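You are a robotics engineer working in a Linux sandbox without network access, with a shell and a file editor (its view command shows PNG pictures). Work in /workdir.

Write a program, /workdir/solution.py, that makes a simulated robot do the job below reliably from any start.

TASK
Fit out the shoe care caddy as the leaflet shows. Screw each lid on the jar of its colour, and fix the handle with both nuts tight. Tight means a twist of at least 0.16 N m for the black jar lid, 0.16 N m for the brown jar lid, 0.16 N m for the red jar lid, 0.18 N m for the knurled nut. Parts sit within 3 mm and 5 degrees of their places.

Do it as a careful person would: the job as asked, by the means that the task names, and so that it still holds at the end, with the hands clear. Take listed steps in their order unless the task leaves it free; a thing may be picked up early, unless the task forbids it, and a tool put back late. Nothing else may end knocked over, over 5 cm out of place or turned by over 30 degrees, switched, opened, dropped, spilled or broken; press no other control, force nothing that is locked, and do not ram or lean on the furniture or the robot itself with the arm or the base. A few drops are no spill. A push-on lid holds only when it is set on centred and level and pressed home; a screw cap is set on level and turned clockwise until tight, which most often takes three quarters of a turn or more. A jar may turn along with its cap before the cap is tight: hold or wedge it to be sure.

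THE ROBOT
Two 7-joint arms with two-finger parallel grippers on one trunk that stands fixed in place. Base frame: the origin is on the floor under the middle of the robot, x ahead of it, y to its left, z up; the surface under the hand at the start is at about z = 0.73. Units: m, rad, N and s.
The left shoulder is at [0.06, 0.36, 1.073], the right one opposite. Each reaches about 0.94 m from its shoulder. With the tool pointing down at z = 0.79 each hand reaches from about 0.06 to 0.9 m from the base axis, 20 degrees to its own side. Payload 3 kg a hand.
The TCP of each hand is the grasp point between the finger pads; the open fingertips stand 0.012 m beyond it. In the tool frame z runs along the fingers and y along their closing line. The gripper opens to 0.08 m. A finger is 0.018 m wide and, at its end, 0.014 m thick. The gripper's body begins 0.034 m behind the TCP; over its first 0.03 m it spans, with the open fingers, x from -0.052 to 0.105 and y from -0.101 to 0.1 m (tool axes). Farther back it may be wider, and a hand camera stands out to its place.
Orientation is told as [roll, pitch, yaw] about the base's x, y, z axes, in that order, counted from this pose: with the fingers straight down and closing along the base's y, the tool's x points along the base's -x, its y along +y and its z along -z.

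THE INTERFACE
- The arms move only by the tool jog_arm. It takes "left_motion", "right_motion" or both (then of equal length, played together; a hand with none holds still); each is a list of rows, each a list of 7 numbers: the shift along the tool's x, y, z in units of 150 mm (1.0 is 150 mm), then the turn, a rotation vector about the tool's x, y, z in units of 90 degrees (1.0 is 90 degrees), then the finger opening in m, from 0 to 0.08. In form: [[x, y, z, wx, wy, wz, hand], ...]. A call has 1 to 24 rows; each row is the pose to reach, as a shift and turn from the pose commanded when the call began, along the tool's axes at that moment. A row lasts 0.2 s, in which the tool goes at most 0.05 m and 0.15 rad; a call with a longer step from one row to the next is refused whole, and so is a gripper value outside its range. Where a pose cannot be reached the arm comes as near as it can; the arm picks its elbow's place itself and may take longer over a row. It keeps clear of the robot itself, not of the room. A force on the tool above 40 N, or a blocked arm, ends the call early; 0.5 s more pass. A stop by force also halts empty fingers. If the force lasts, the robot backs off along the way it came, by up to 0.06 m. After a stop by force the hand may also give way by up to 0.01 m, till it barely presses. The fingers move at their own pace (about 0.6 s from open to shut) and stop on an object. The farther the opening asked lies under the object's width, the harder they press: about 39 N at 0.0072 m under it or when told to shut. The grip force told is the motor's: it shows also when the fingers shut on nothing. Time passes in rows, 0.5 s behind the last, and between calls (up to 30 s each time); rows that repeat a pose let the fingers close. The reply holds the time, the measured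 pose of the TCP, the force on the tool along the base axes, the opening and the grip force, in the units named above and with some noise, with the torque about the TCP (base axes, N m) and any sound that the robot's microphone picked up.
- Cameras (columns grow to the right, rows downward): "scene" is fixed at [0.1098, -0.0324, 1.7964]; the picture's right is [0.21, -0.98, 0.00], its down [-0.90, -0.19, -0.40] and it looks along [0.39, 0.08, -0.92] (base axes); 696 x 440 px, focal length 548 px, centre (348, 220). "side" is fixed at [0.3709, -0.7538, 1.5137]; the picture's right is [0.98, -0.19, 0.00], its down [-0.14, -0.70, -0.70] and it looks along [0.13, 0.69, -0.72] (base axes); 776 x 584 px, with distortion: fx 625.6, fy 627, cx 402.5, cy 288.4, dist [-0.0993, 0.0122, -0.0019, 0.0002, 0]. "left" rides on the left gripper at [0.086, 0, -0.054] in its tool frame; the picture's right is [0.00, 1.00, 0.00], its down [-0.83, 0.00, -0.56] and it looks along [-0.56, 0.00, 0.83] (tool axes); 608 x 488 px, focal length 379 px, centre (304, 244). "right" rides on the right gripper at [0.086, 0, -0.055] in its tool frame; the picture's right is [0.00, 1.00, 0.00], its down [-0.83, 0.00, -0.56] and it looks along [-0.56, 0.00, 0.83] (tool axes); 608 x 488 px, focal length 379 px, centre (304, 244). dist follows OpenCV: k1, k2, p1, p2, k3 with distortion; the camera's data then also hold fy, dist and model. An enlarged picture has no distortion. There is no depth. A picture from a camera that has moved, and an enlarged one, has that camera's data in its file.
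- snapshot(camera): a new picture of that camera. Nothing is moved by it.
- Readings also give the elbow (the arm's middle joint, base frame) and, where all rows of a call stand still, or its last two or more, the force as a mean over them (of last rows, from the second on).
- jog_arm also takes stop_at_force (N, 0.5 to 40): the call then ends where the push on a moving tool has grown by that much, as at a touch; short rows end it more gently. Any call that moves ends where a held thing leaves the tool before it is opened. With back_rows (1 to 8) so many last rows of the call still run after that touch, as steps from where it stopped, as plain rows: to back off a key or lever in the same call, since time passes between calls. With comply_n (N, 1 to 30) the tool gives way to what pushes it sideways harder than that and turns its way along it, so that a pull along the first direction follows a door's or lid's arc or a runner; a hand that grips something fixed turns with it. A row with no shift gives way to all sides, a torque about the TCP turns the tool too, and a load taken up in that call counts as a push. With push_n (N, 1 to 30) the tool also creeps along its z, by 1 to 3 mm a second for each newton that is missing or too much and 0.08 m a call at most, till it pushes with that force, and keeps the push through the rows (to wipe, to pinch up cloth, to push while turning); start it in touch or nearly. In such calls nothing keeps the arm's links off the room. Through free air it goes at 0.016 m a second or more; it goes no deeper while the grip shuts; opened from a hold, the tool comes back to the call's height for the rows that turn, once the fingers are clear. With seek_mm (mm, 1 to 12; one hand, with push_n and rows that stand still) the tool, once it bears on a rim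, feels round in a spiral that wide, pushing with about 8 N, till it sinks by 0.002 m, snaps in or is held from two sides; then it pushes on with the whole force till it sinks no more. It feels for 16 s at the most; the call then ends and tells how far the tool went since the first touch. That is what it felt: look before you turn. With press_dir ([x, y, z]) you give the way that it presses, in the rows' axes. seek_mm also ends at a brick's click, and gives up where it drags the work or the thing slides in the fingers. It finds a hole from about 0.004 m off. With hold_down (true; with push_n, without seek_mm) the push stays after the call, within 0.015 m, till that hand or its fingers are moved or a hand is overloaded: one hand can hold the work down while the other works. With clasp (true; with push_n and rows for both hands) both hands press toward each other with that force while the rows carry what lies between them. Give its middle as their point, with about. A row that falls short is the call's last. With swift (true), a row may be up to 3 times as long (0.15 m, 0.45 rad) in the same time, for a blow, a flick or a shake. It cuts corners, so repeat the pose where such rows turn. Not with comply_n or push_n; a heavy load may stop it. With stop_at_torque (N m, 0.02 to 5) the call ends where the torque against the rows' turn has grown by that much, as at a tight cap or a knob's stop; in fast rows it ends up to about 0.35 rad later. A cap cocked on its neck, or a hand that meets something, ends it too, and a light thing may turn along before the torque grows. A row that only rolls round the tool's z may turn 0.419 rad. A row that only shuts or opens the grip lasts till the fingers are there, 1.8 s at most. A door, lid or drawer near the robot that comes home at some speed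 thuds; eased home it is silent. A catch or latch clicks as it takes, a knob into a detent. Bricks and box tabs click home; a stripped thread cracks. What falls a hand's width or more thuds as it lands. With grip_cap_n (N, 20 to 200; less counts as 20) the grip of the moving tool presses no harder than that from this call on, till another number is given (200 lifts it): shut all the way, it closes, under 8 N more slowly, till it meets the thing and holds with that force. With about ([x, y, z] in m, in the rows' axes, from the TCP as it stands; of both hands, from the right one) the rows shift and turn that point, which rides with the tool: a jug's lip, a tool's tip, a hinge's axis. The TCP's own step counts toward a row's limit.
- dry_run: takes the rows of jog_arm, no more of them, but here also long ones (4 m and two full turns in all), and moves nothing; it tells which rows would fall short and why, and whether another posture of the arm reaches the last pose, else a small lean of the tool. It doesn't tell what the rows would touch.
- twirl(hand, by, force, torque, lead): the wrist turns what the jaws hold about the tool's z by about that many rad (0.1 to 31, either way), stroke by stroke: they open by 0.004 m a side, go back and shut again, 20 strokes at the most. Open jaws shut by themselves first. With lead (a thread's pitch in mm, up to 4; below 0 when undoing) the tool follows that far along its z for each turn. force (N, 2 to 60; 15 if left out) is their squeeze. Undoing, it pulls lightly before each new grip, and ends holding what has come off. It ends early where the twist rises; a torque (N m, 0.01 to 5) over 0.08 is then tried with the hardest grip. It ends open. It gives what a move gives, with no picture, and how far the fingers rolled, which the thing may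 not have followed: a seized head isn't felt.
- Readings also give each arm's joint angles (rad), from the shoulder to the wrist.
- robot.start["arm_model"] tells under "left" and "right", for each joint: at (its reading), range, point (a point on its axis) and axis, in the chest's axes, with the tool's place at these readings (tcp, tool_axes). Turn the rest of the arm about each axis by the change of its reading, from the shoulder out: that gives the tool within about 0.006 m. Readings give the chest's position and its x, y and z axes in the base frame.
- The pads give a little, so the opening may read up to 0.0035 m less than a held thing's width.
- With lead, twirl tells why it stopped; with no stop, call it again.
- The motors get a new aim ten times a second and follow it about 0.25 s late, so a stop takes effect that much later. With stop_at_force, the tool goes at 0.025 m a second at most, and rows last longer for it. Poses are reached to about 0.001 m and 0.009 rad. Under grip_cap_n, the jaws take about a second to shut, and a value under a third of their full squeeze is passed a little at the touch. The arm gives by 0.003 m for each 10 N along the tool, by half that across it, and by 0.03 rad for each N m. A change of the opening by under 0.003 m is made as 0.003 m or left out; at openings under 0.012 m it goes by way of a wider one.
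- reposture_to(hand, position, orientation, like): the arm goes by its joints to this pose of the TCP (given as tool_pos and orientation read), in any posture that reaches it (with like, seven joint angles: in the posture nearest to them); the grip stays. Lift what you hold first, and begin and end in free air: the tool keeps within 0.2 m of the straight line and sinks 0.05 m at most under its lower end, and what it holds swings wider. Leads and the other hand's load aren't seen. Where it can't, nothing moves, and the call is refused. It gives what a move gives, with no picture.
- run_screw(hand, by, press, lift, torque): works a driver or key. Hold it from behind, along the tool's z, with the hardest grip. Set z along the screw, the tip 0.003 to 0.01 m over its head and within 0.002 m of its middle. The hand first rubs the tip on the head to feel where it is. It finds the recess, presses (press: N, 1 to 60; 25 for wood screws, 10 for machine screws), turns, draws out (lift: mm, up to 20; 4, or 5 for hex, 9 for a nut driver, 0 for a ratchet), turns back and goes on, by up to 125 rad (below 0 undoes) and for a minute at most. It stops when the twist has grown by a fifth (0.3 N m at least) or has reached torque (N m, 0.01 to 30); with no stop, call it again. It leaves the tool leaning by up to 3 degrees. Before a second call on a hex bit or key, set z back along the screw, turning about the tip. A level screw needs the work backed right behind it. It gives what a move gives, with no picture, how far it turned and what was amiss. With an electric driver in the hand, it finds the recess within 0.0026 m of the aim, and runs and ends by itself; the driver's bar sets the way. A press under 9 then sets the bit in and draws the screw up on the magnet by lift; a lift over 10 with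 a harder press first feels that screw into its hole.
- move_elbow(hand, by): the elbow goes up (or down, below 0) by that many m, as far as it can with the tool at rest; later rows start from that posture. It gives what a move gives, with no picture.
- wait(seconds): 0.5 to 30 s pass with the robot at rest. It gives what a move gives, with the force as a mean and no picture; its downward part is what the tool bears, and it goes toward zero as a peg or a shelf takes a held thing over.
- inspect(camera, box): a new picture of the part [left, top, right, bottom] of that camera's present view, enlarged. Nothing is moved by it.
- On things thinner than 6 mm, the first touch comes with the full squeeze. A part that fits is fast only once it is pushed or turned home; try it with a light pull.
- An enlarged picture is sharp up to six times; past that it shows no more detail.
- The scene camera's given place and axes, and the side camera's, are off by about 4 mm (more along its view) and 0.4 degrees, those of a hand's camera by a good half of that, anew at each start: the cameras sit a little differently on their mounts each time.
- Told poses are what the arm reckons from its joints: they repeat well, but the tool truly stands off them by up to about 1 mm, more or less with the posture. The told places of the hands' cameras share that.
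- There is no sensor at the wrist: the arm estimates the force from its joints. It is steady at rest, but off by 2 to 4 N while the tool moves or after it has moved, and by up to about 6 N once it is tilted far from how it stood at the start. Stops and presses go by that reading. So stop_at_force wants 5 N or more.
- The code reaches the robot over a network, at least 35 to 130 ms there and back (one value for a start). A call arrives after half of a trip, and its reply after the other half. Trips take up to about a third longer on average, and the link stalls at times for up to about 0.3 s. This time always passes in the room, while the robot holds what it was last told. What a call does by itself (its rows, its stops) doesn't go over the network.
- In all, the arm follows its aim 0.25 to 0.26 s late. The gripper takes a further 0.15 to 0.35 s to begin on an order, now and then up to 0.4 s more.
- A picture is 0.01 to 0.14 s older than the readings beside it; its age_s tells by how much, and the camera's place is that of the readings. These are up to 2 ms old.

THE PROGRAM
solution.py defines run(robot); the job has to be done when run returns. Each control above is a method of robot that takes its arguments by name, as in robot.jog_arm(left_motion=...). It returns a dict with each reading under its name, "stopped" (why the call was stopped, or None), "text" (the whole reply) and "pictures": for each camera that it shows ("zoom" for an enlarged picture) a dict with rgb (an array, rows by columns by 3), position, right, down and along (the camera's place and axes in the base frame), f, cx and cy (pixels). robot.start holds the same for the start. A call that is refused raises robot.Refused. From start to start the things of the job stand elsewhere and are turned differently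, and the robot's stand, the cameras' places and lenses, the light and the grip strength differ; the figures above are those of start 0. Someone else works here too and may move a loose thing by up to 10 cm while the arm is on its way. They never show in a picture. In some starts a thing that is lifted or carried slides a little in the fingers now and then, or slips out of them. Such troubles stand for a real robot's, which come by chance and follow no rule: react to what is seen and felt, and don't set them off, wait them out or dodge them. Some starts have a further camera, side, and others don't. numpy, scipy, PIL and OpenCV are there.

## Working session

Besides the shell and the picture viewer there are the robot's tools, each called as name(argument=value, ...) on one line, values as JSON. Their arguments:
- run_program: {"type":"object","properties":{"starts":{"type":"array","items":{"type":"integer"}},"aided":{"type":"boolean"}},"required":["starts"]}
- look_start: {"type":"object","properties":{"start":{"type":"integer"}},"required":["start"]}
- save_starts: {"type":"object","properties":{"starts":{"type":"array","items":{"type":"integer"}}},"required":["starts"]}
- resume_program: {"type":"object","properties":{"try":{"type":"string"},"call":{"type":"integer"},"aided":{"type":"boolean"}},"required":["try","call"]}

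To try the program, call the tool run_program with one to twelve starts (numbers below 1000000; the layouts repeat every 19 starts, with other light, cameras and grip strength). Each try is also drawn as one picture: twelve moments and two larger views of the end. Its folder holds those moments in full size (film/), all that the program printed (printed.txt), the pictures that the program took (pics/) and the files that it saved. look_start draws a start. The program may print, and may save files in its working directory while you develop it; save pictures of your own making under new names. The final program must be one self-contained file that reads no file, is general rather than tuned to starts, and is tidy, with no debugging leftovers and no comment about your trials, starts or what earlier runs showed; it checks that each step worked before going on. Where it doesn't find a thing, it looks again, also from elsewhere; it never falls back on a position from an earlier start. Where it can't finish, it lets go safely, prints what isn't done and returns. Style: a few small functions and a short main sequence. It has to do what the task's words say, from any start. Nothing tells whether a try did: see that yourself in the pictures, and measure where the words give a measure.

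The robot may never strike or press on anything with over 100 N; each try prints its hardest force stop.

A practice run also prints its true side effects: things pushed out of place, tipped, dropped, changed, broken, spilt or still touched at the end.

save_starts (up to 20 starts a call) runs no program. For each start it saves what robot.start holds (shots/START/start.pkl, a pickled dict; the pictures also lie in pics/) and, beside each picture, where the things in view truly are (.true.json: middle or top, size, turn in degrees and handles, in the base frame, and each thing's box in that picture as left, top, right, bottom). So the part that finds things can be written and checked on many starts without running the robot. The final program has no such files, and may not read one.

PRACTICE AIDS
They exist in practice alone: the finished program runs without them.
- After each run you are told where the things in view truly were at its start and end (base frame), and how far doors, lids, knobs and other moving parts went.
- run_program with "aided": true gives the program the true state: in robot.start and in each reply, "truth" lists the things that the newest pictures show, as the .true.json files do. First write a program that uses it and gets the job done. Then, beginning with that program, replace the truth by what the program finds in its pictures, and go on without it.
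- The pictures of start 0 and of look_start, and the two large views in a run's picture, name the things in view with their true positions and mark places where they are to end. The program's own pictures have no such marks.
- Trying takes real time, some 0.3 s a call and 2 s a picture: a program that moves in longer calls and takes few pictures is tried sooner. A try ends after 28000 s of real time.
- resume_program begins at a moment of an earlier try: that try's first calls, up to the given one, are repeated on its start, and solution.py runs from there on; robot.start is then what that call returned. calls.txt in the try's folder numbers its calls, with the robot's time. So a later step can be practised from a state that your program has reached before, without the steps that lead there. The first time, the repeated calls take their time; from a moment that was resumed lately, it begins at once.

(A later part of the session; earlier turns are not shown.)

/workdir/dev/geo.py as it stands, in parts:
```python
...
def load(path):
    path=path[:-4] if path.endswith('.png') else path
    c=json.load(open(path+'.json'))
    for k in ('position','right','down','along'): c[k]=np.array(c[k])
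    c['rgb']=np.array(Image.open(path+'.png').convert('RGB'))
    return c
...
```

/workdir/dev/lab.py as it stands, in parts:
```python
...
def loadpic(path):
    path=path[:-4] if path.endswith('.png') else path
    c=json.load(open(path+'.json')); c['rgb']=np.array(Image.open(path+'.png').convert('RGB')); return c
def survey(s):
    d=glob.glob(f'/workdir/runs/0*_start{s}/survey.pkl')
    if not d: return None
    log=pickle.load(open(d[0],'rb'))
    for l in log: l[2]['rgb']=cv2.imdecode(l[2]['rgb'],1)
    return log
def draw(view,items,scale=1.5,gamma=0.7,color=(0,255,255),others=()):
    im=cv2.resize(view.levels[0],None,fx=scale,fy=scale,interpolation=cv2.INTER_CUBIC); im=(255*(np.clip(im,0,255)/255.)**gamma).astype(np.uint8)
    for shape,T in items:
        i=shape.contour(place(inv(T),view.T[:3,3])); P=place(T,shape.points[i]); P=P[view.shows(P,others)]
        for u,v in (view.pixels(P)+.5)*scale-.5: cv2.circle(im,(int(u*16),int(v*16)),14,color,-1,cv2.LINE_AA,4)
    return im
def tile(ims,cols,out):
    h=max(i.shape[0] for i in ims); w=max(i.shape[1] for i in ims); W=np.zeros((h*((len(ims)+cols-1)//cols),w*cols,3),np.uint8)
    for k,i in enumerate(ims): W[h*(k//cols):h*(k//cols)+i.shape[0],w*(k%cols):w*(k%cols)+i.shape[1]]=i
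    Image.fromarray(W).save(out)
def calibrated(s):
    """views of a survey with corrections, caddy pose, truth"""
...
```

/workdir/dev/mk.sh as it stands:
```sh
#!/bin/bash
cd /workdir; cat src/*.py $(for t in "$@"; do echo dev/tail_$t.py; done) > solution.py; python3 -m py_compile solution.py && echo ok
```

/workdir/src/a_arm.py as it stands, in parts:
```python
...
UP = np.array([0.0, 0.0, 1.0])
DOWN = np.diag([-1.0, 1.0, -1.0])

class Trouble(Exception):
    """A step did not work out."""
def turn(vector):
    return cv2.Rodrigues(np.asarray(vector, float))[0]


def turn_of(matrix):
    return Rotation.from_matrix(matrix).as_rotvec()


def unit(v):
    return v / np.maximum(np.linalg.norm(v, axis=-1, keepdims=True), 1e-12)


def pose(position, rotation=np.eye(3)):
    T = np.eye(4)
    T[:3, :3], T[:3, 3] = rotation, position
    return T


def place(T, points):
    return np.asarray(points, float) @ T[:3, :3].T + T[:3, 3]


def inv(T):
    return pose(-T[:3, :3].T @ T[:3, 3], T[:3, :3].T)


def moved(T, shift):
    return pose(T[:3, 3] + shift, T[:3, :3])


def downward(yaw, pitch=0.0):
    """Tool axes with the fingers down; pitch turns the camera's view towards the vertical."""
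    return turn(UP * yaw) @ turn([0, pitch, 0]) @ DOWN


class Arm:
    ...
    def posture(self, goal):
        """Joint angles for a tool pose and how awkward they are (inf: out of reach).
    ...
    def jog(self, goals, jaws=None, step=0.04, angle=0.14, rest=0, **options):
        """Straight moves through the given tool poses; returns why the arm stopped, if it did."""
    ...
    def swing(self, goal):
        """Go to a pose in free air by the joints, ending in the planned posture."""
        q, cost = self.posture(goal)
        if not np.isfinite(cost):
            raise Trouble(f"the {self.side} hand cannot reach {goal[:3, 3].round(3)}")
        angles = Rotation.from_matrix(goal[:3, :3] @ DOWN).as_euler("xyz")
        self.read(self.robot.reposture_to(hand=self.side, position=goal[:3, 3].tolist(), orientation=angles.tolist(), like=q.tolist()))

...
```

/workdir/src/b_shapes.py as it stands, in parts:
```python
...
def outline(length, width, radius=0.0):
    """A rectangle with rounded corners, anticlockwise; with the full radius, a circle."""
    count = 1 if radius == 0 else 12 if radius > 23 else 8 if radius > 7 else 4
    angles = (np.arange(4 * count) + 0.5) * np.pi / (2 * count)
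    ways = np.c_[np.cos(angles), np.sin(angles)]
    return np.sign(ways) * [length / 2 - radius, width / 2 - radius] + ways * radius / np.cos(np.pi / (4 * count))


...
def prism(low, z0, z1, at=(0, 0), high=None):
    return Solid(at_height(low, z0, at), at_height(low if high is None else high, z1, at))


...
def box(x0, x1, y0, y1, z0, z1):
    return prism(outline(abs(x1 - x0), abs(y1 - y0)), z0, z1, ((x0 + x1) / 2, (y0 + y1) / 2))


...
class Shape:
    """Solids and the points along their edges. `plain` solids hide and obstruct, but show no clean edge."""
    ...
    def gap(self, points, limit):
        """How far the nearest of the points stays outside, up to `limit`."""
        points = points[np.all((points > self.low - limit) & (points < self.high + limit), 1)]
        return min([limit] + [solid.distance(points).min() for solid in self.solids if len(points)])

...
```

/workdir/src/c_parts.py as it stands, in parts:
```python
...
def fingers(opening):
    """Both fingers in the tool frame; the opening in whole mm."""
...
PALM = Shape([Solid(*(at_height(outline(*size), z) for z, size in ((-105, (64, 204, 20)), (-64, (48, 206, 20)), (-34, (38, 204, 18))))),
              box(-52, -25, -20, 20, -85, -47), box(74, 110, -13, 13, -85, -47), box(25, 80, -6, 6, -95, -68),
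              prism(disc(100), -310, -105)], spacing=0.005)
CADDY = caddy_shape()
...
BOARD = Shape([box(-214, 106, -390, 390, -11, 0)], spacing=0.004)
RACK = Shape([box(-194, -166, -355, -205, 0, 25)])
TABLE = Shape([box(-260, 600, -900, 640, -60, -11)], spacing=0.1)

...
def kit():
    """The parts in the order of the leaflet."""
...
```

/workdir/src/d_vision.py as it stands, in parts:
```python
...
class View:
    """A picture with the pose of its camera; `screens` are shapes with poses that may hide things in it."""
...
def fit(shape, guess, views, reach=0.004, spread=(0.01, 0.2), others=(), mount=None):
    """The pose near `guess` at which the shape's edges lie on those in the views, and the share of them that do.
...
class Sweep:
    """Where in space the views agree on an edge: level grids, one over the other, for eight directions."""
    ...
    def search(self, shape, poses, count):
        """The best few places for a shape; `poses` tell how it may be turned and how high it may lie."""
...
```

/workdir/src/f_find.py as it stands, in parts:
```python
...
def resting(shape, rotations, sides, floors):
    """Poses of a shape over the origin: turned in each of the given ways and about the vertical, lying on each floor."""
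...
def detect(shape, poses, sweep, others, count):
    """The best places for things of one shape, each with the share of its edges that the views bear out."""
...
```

View /workdir/pics/a.png

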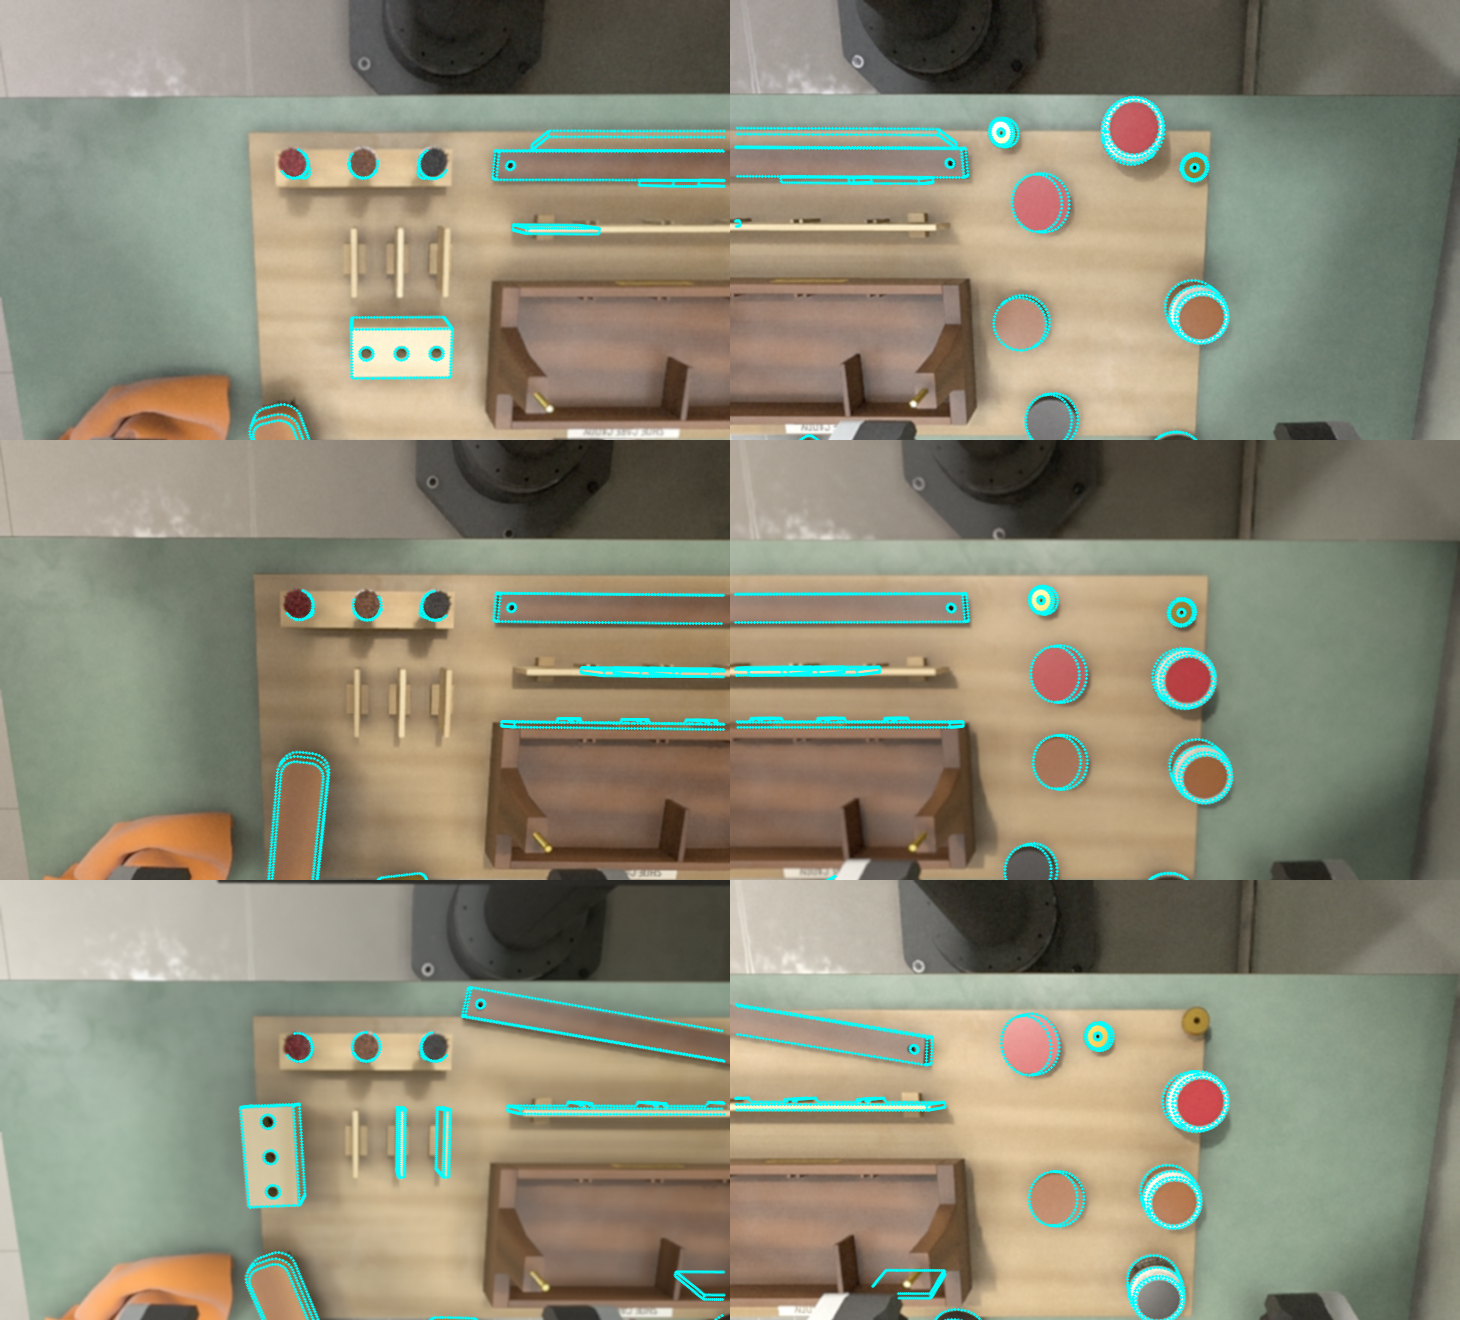

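```bash
cd /workdir && cat > dev/t_caddy.py <<'E'
from lab import *
for s in range(19):
    c=calibrated(s)
    if not c: continue
    vs,C,truth=c; l=survey(s)[0]; v=View(l[2],screens=[(fingers(80),l[3])]); t=time.time()
    sw=Sweep([v],[.25,-.4,.741],[.9,.4,0])
    r=sw.search(CADDY,[pose([0,0,.741],turn(UP*a)) for a in np.arange(-.6,.61,.03)],4)
    fits=[fit(CADDY,T,[v],.005,(.01,.01,.002,.002,.002,.05)) for _,T in r]
    print(s,round(time.time()-t,1),[(round(float(a),2),round(float(sh),2)) for (a,_),(T,sh) in zip(r,fits)],(max(fits,key=lambda f:f[1])[0][:3,3]-C[:3,3])*1000)
E
cd dev; python3 t_caddy.py
```

```text
0 0.7 [(0.19, 0.83), (0.15, 0.59), (0.14, 0.52), (0.13, 0.4)] [-0.2797  1.4016  2.8317]
1 0.6 [(0.19, 0.86), (0.15, 0.58), (0.14, 0.39), (0.13, 0.51)] [ 1.6526 -0.4174  2.3088]
2 0.6 [(0.21, 0.85), (0.18, 0.57), (0.17, 0.58), (0.16, 0.43)] [ 0.1894 -2.9032 -0.8603]
3 0.6 [(0.22, 0.86), (0.19, 0.59), (0.16, 0.59), (0.15, 0.43)] [0.6229 0.8647 1.1659]
4 0.7 [(0.2, 0.85), (0.16, 0.6), (0.15, 0.58), (0.14, 0.5)] [ 0.4083 -0.4212  4.9936]
5 0.6 [(0.19, 0.79), (0.16, 0.57), (0.15, 0.55), (0.14, 0.44)] [-0.5846 -2.0243 -1.6298]
6 0.6 [(0.2, 0.86), (0.16, 0.59), (0.14, 0.43), (0.13, 0.47)] [0.6846 0.913  4.9439]
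7 0.6 [(0.21, 0.82), (0.17, 0.51), (0.15, 0.41), (0.14, 0.54)] [-0.1655  1.0014 -0.6954]
8 0.6 [(0.2, 0.77), (0.17, 0.5), (0.17, 0.51), (0.14, 0.42)] [ 1.5054 -0.0891 -1.0164]
9 0.6 [(0.21, 0.76), (0.18, 0.49), (0.15, 0.47), (0.15, 0.36)] [0.213  2.6197 0.015 ]
10 0.7 [(0.2, 0.86), (0.16, 0.58), (0.15, 0.42), (0.13, 0.41)] [ 1.2133  2.5371 -1.4119]
11 0.7 [(0.2, 0.81), (0.17, 0.55), (0.16, 0.55), (0.14, 0.35)] [ 3.5076  1.2567 -3.9034]
13 0.6 [(0.21, 0.86), (0.18, 0.56), (0.16, 0.58), (0.14, 0.48)] [ 0.4237  3.3245 -1.5818]
14 0.6 [(0.2, 0.88), (0.17, 0.54), (0.16, 0.61), (0.14, 0.41)] [-1.2159 -1.9612  0.3109]
15 0.6 [(0.19, 0.8), (0.14, 0.52), (0.13, 0.44), (0.13, 0.35)] [-0.5122 -2.6885  2.56  ]
16 0.6 [(0.2, 0.89), (0.17, 0.59), (0.17, 0.53), (0.15, 0.49)] [1.125  0.0554 1.6999]
17 0.6 [(0.2, 0.87), (0.17, 0.59), (0.15, 0.43), (0.14, 0.44)] [-3.7056  0.4289  1.804 ]
```

View /workdir/shots/1/pics/000_side.png

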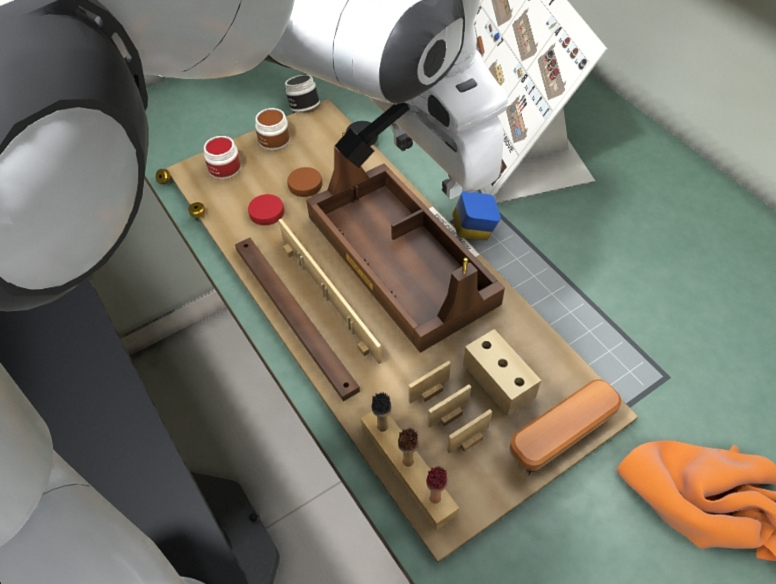

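```bash
cd /workdir && python3 - <<'E'
import sys; sys.path.insert(0,'dev')
from lab import *
ims=[]
for s in (1,2,4,6,10,11,14,16):
    ims.append(cv2.resize(loadpic(f'shots/{s}/pics/000_scene.png')['rgb'],None,fx=.7,fy=.7,interpolation=cv2.INTER_AREA))
tile(ims,3,'pics/b.png')
E
```

```text
(no output)
```

View /workdir/pics/b.png

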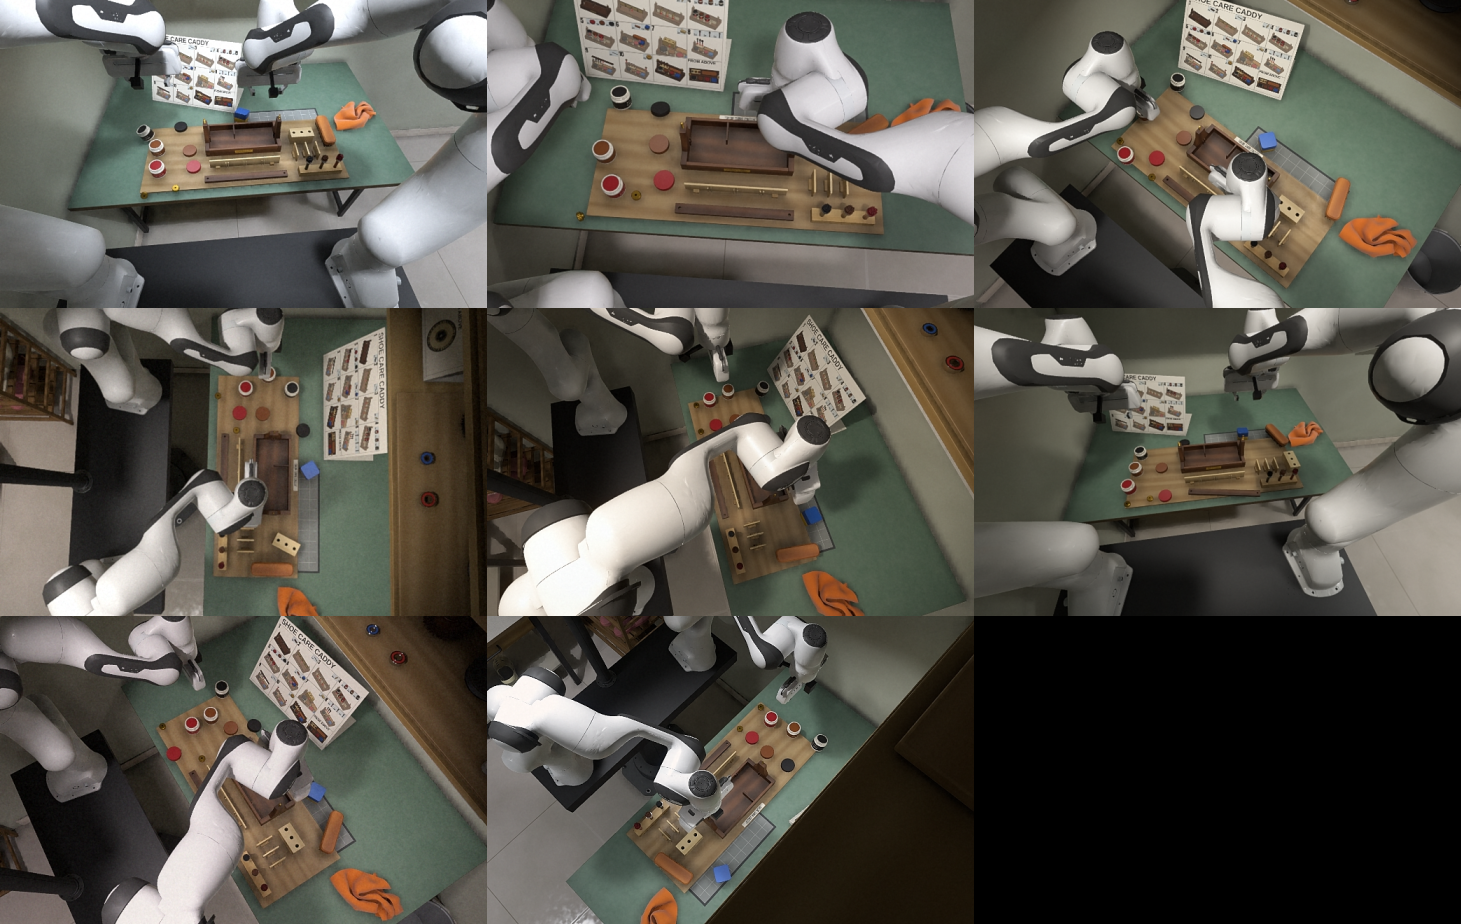

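```bash
cd /workdir && python3 - <<'E'
import re
p='src/c_parts.py'; s=open(p).read()
s=s.replace('''RACK = Shape([box(-194, -166, -355, -205, 0, 25)])
''','''RACKS = Shape([box(-194, -166, -355, -205, 0, 25), box(-112, -78, -302, -192, 0, 13), box(-138, -112, -110, -88, 0, 13), box(-138, -112, 88, 110, 0, 13)])
ROOM = Shape([prism(outline(240, 540), -11, 260, (280, 215), outline(90, 540) + [75, 0]), box(170, 600, -900, 900, 530, 900),
              box(-600, 600, 580, 900, -11, 900)], spacing=0.1)
''')
open(p,'w').write(s)
E
cat > src/e_hand.py <<'E'


# ---------------------------------------------------------------- hands

MOUNT = pose([0.086, 0, -0.0547], Rotation.from_matrix([[0, -0.8266, -0.5628], [1, 0, 0], [0, -0.5628, 0.8266]]).as_matrix())
ALOFT = 0.97
PARKED = {"left": pose([0.42, 0.34, 1.12], DOWN), "right": pose([0.33, -0.66, 1.12], DOWN)}


def clearance(T, opening, obstacles, limit=0.012):
    """How near the hand at this pose comes to the obstacles (shapes with poses)."""
    least = limit
    for mine in (fingers(round(opening * 1000)), PALM):
        for shape, S in obstacles:
            M = inv(T) @ S
            if np.linalg.norm(place(M, shape.middle) - mine.middle) < shape.radius + mine.radius + limit:
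                least = shape.gap(place(inv(M), mine.cloud), mine.gap(place(M, shape.cloud), least))
    return least


def vantage(target, distance, yaw, pitch):
    """The tool pose at which the target shows in the picture, clear of the fingers."""
    R = downward(yaw, pitch)
    return pose(target - R @ place(MOUNT, distance * unit(np.array([0, -0.12, 1]))), R)


def at_least(T, height):
    return moved(T, UP * max(height - T[2, 3], 0))


class Hand(Arm):
    """An arm whose tool pose is kept in step with that of its camera."""

    def __init__(self, robot, side):
        self.offset, self.correction = np.eye(4), np.eye(4)
        super().__init__(robot, side)

    def read(self, reply):
        super().read(reply)
        self.T = self.T @ self.offset
        return reply

    def travel(self, goal, jaws=None):
        """Take the empty hand up, across and down to a pose."""
        if self.T[2, 3] < ALOFT - 0.03 or jaws:
            self.jog(at_least(self.T, ALOFT), jaws)
        self.swing(at_least(goal, ALOFT))
        if self.reply["stopped"] or self.jog(goal, rest=1):
            raise Trouble(f"the {self.side} arm was stopped on its way: {self.reply['stopped']}")

    def look(self):
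        view = View(self.robot.snapshot(camera=self.side)["pictures"][self.side], self.correction)
        self.offset = self.offset @ inv(self.T) @ view.told @ inv(MOUNT)
        self.T = view.told @ inv(MOUNT)
        view.screens = [(fingers(round(self.opening * 1000)), self.T)]
        return view

    def look_round(self, target, distance, room):
        """Pictures of a place from the sides that the arm can get to."""
        views, way = [], 1 if self.side == "right" else -1
        for yaw, pitch in ((-1.1, 0), (0, 0.5), (0, 0), (1.2, 0), (2.4, 0.1)):
            options = (vantage(target, distance, way * yaw + extra, share * pitch) for share in (1, 0.5) for extra in (0, -0.3, 0.3))
            goal = next((T for T in options if clearance(T, 0.08, room) > 0 and np.isfinite(self.posture(at_least(T, ALOFT))[1])), None)
            if goal is not None:
                self.travel(at_least(goal, ALOFT - 0.02))
                views.append(self.look())
        return views

    def settle(self, goal, within=0.0002):
        """Creep up to a pose till the readings agree with it."""
        for _ in range(3):
            self.jog(goal, rest=1)
            if np.linalg.norm(goal[:3, 3] - self.T[:3, 3]) < within and np.linalg.norm(turn_of(goal[:3, :3] @ self.T[:3, :3].T)) < 10 * within:
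                break
E
cat > src/h_bench.py <<'E'


# ---------------------------------------------------------------- the bench

class Bench:
    """The two hands and what they know of the things on the table."""

    def __init__(self, robot):
        self.robot, self.parts = robot, kit()
        self.hands = self.right, self.left = Hand(robot, "right"), Hand(robot, "left")
        self.board = self.caddy = None

    def things(self, *but):
        return [(CADDY, self.caddy)] + [(part.shape, part.T) for part in self.parts if part not in but and part.T is not None]

    def obstacles(self, *but):
        return [(BOARD, self.board), (TABLE, self.board), (RACKS, self.board), *self.things(*but)]

    def use(self, hand):
        """Park the other hand, out of this one's way."""
        for other in self.hands:
            if other is not hand and np.linalg.norm(other.T[:3, 3] - PARKED[other.side][:3, 3]) > 0.02:
                other.travel(PARKED[other.side], 0.08)
        return hand

    def find_caddy(self):
        hand = self.use(self.right)
        for y in (0, -0.15, 0.1):
            hand.travel(vantage(np.array([0.52, y, TOP]), 0.48, 0, 0.25), 0.08)
            views = [hand.look()]
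            poses = [pose([0, 0, TOP], turn(UP * yaw)) for yaw in np.arange(-0.6, 0.61, 0.03)]
            guesses = Sweep(views, [0.25, -0.4, TOP], [0.9, 0.4, TOP]).search(CADDY, poses, 4)
            T, share = max((fit(CADDY, T, views, 0.005, (0.01, 0.01, 0.001, 0.002, 0.002, 0.05)) for _, T in guesses), key=lambda found: found[1])
            if share > 0.65:
                self.board = self.caddy = T
                return
        raise Trouble("the caddy is not to be seen")

    def calibrate(self, hand):
        """Find how the camera sits on the hand from views of the caddy all round."""
        views = self.use(hand).look_round(place(self.caddy, [-0.01, 0, 0.02]), 0.3, [(ROOM, self.board)])
        for reach in (0.004, 0.002, 0.007):
            for view in views:
                view.T = view.told
            T = fit(CADDY, self.caddy, views, reach, (0.01, 0.01, 0.004, 0.002, 0.002, 0.03))[0]
            T, share = fit(CADDY, T, views, 0.003, (0.01, 0.01, 0.004, 0.002, 0.002, 0.03), mount=(0.002, 0.004))
            if share > 0.7:
                self.board = self.caddy = T
                hand.correction = inv(views[0].told) @ views[0].T
                return views
        raise Trouble(f"the {hand.side} camera does not agree with itself about the caddy")
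E
sed -i 's/^DOWN = np.diag(\[-1.0, 1.0, -1.0\])/&\nTOP = 0.741/' src/a_arm.py
cat > dev/tail_sv2.py <<'E'
def run(robot):
    import pickle
    log=[]; b=Bench(robot); snap=robot.snapshot; old=Hand.look
    def look(self):
        v=old(self); v.side=self.side; v.tool=self.T; v.raw=last[0]; return v
    last=[None]
    class R:
        def __getattr__(s,k): return getattr(robot,k)
        def snapshot(s,camera): r=robot.snapshot(camera=camera); last[0]=r['pictures'][camera]; return r
    for h in b.hands: h.robot=R()
    Hand.look=look
    b.find_caddy()
    for h,s in zip(b.hands,(-1,1)):
        vs=b.calibrate(h); n=len(vs)
        vs+=h.look_round(place(b.board,[-.04,.28*s,0]),.38,[(ROOM,b.board)]); print(n,len(vs)-n,end='; ')
        for i,v in enumerate(vs):
            c=dict(v.raw); c['rgb']=cv2.imencode('.png',c['rgb'])[1]; log.append((h.side,i<n,c,v.tool,h.correction))
    b.use(None)
    pickle.dump((log,b.caddy),open('sv2.pkl','wb')); print(b.right.reply['clock'])
E
dev/mk.sh sv2
```

```text
ok
```

run_program(starts=[23])

```text
start 23: the program ran to its end; ended at 95 s after 73 calls; force stops 0; side effects: none; picture: runs/021_start23/film.png
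truly, at the start (base frame, m): long divider middle [0.441, 0.091, 0.763], turned -90.0 degrees; short divider middle [0.473, -0.114, 0.763], turned -90.0 degrees; short divider middle [0.473, -0.156, 0.763], turned -90.0 degrees; short divider middle [0.473, -0.198, 0.763], turned -90.0 degrees; black cream jar middle [0.697, 0.46, 0.76], turned 4.0 degrees; black cream dauber middle [0.388, -0.134, 0.789], turned -90.0 degrees; brown cream jar middle [0.525, 0.469, 0.766], turned -107.0 degrees; brown cream dauber middle [0.388, -0.189, 0.789], turned -90.0 degrees; red cream jar middle [0.358, 0.403, 0.766], turned -88.0 degrees; red cream dauber middle [0.388, -0.244, 0.789], turned -90.0 degrees; dauber block middle [0.558, -0.154, 0.763], turned -90.0 degrees; shine sponge middle [0.715, 0.049, 0.754], turned 52.0 degrees; horsehair brush middle [0.692, -0.261, 0.761], turned 15.0 degrees; caddy handle middle [0.385, 0.091, 0.748], turned -90.0 degrees; black jar lid middle [0.651, 0.324, 0.748], turned -172.0 degrees; brown jar lid middle [0.542, 0.294, 0.748], turned -13.0 degrees
truly, at the end (base frame, m): long divider middle [0.441, 0.091, 0.763], turned -90.0 degrees; short divider middle [0.473, -0.114, 0.763], turned -90.0 degrees; short divider middle [0.473, -0.156, 0.763], turned -90.0 degrees; short divider middle [0.473, -0.198, 0.763], turned -90.0 degrees; black cream jar middle [0.697, 0.46, 0.76], turned 4.0 degrees; black cream dauber middle [0.388, -0.134, 0.789], turned -90.0 degrees; brown cream jar middle [0.525, 0.469, 0.766], turned -107.0 degrees; brown cream dauber middle [0.388, -0.189, 0.789], turned -90.0 degrees; red cream jar middle [0.358, 0.403, 0.766], turned -88.0 degrees; red cream dauber middle [0.388, -0.244, 0.789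], turned -90.0 degrees; dauber block middle [0.558, -0.154, 0.763], turned -90.0 degrees; shine sponge middle [0.715, 0.049, 0.754], turned 52.0 degrees; horsehair brush middle [0.692, -0.261, 0.761], turned 15.0 degrees; caddy handle middle [0.385, 0.091, 0.748], turned -90.0 degrees; black jar lid middle [0.651, 0.324, 0.748], turned -172.0 degrees; brown jar lid middle [0.542, 0.294, 0.748], turned -13.0 degrees
5 5; 5 5; 51.3
```

```bash
cd /workdir && cat > dev/t_find3.py <<'E'
from lab import *
def load2(s):
    log,C=pickle.load(open(sorted(glob.glob(f'/workdir/runs/*_start{s}/sv2.pkl'))[-1],'rb')); vs=[]
    for side,cal,c,T,corr in log:
        c['rgb']=cv2.imdecode(c['rgb'],1); v=View(c,corr,[(fingers(80),T)]); v.side,v.cal=side,cal; vs.append(v)
    truth=json.load(open(f'/workdir/shots/{s%19}/pics/000_scene.true.json')); l=survey(s%19)
    return vs,C,(l[0][-1] if l else truth if isinstance(truth,list) else truth['things'])
TN={'HANDLE':('handle',2,1),'LONG':('long div',1,1),'BRUSH':('brush',2,1),'BLOCK':('block',2,1),'JAR':('cream jar',24,3),'LID':('jar lid',36,3),'SPONGE':('sponge',4,1),'DAUBER':('cream dauber',24,3),'SHORT':('short div',2,3),'NUT':('xxx',24,2)}
if __name__=='__main__':
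  for s in map(int,sys.argv[1:]):
    vs,C,truth=load2(s); t=time.time()
    sw=Sweep(vs,C[:3,3]+[-.29,-.52,-.011],C[:3,3]+[.27,.53,0]); out=[]; known=[(CADDY,C)]; items=[]
    for k,(n,sides,count) in TN.items():
        sh=globals()[k]
        rots=[np.eye(3)]+([turn([.35,0,0])] if k in('JAR','LID') else [turn([.4,0,0]),turn([.8,0,0])] if k=='NUT' else [])
        r=detect(sh,resting(sh,rots,sides,C[2,3]+np.array([0,-.0055,-.011])),sw,known,count); txt=[]
        for j,(T,share) in enumerate(r[:count+1]):
            d=[np.linalg.norm(place(T,sh.middle)-x['centre']) for x in truth if n in x['name']]
            txt.append(('|' if j==count else '')+f"{share*100:.0f}"+('' if j==count else '?' if not d or min(d)>.03 else '' if min(d)<.004 else f'({min(d)*1000:.0f})')+('t' if T[2,2]<.99 and j<count else ''))
        known+=[(sh,T) for T,_ in r[:count]]
        out.append(f"{k[:3]} {' '.join(txt)}")
    print(s,round(time.time()-t),' ; '.join(out),flush=True)
    pickle.dump([(k,T) for sh,T in known for k in list(TN)+['CADDY'] if globals()[k] is sh],open(f'/tmp/found_{s}.pkl','wb'))
E
cd dev && OMP_NUM_THREADS=1 python3 t_find3.py 23 && python3 - <<'E'
from t_find3 import *
vs,C,truth=load2(23); items=[(globals()[k],T) for k,T in pickle.load(open('/tmp/found_23.pkl','rb')) if k!='CADDY']
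tile([draw(v,items,.62) for v in vs],5,'/workdir/pics/a.png')
E
```

```text
23 59 HAN 73 |43 ; LON 64 |46 ; BRU 73 |33 ; BLO 67 |39 ; JAR 77 77 74t |38 ; LID 83 82 82? |39 ; SPO 57 |33 ; DAU 55 54 53 |35 ; SHO 66 63 58 |53 ; NUT 70? 50?t |44
```

View /workdir/pics/a.png

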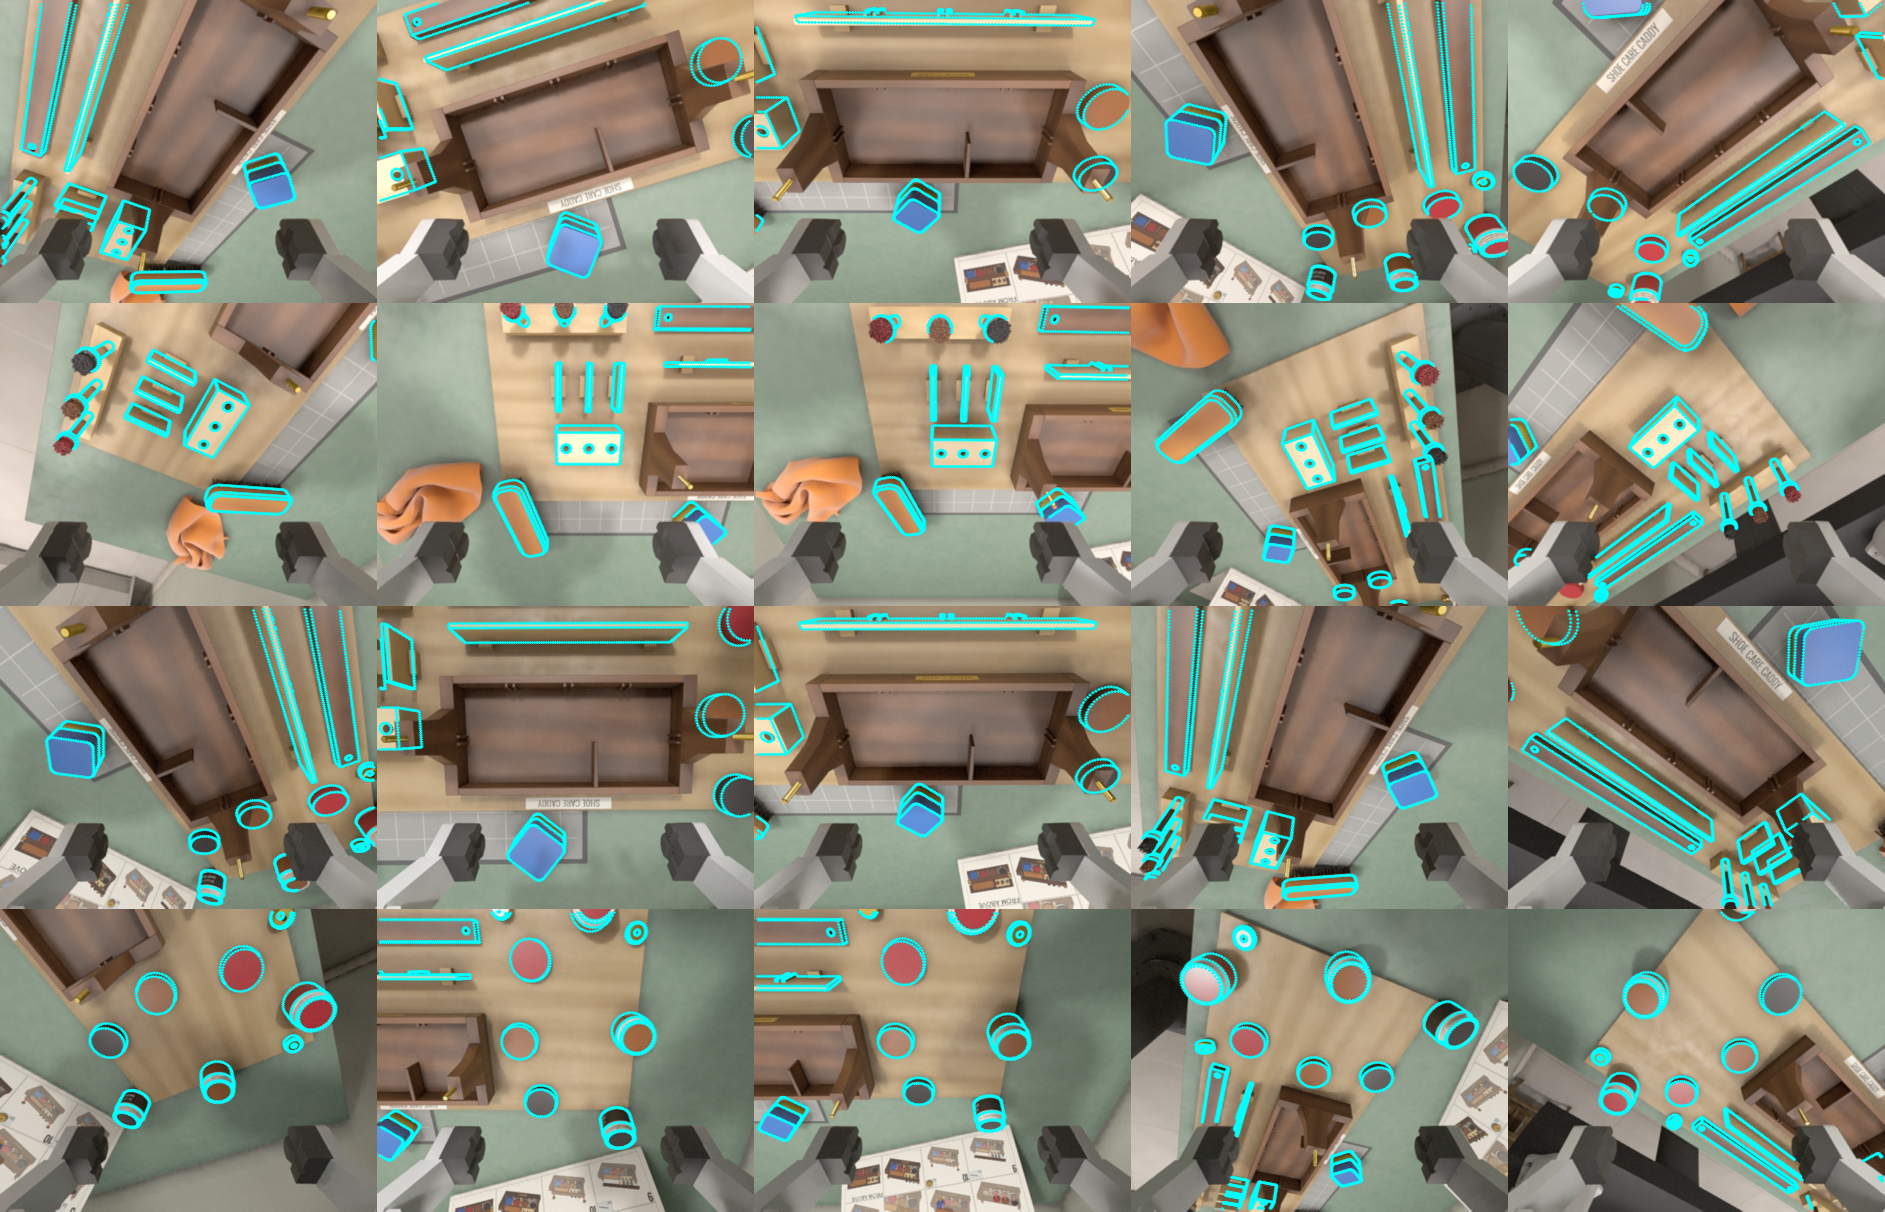

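```bash
cd /workdir && sed -i 's/\[-.04,.28\*s,0\]),.38/[-.06,.28*s,0]),.41/' dev/tail_sv2.py && dev/mk.sh sv2
```

```text
ok
```

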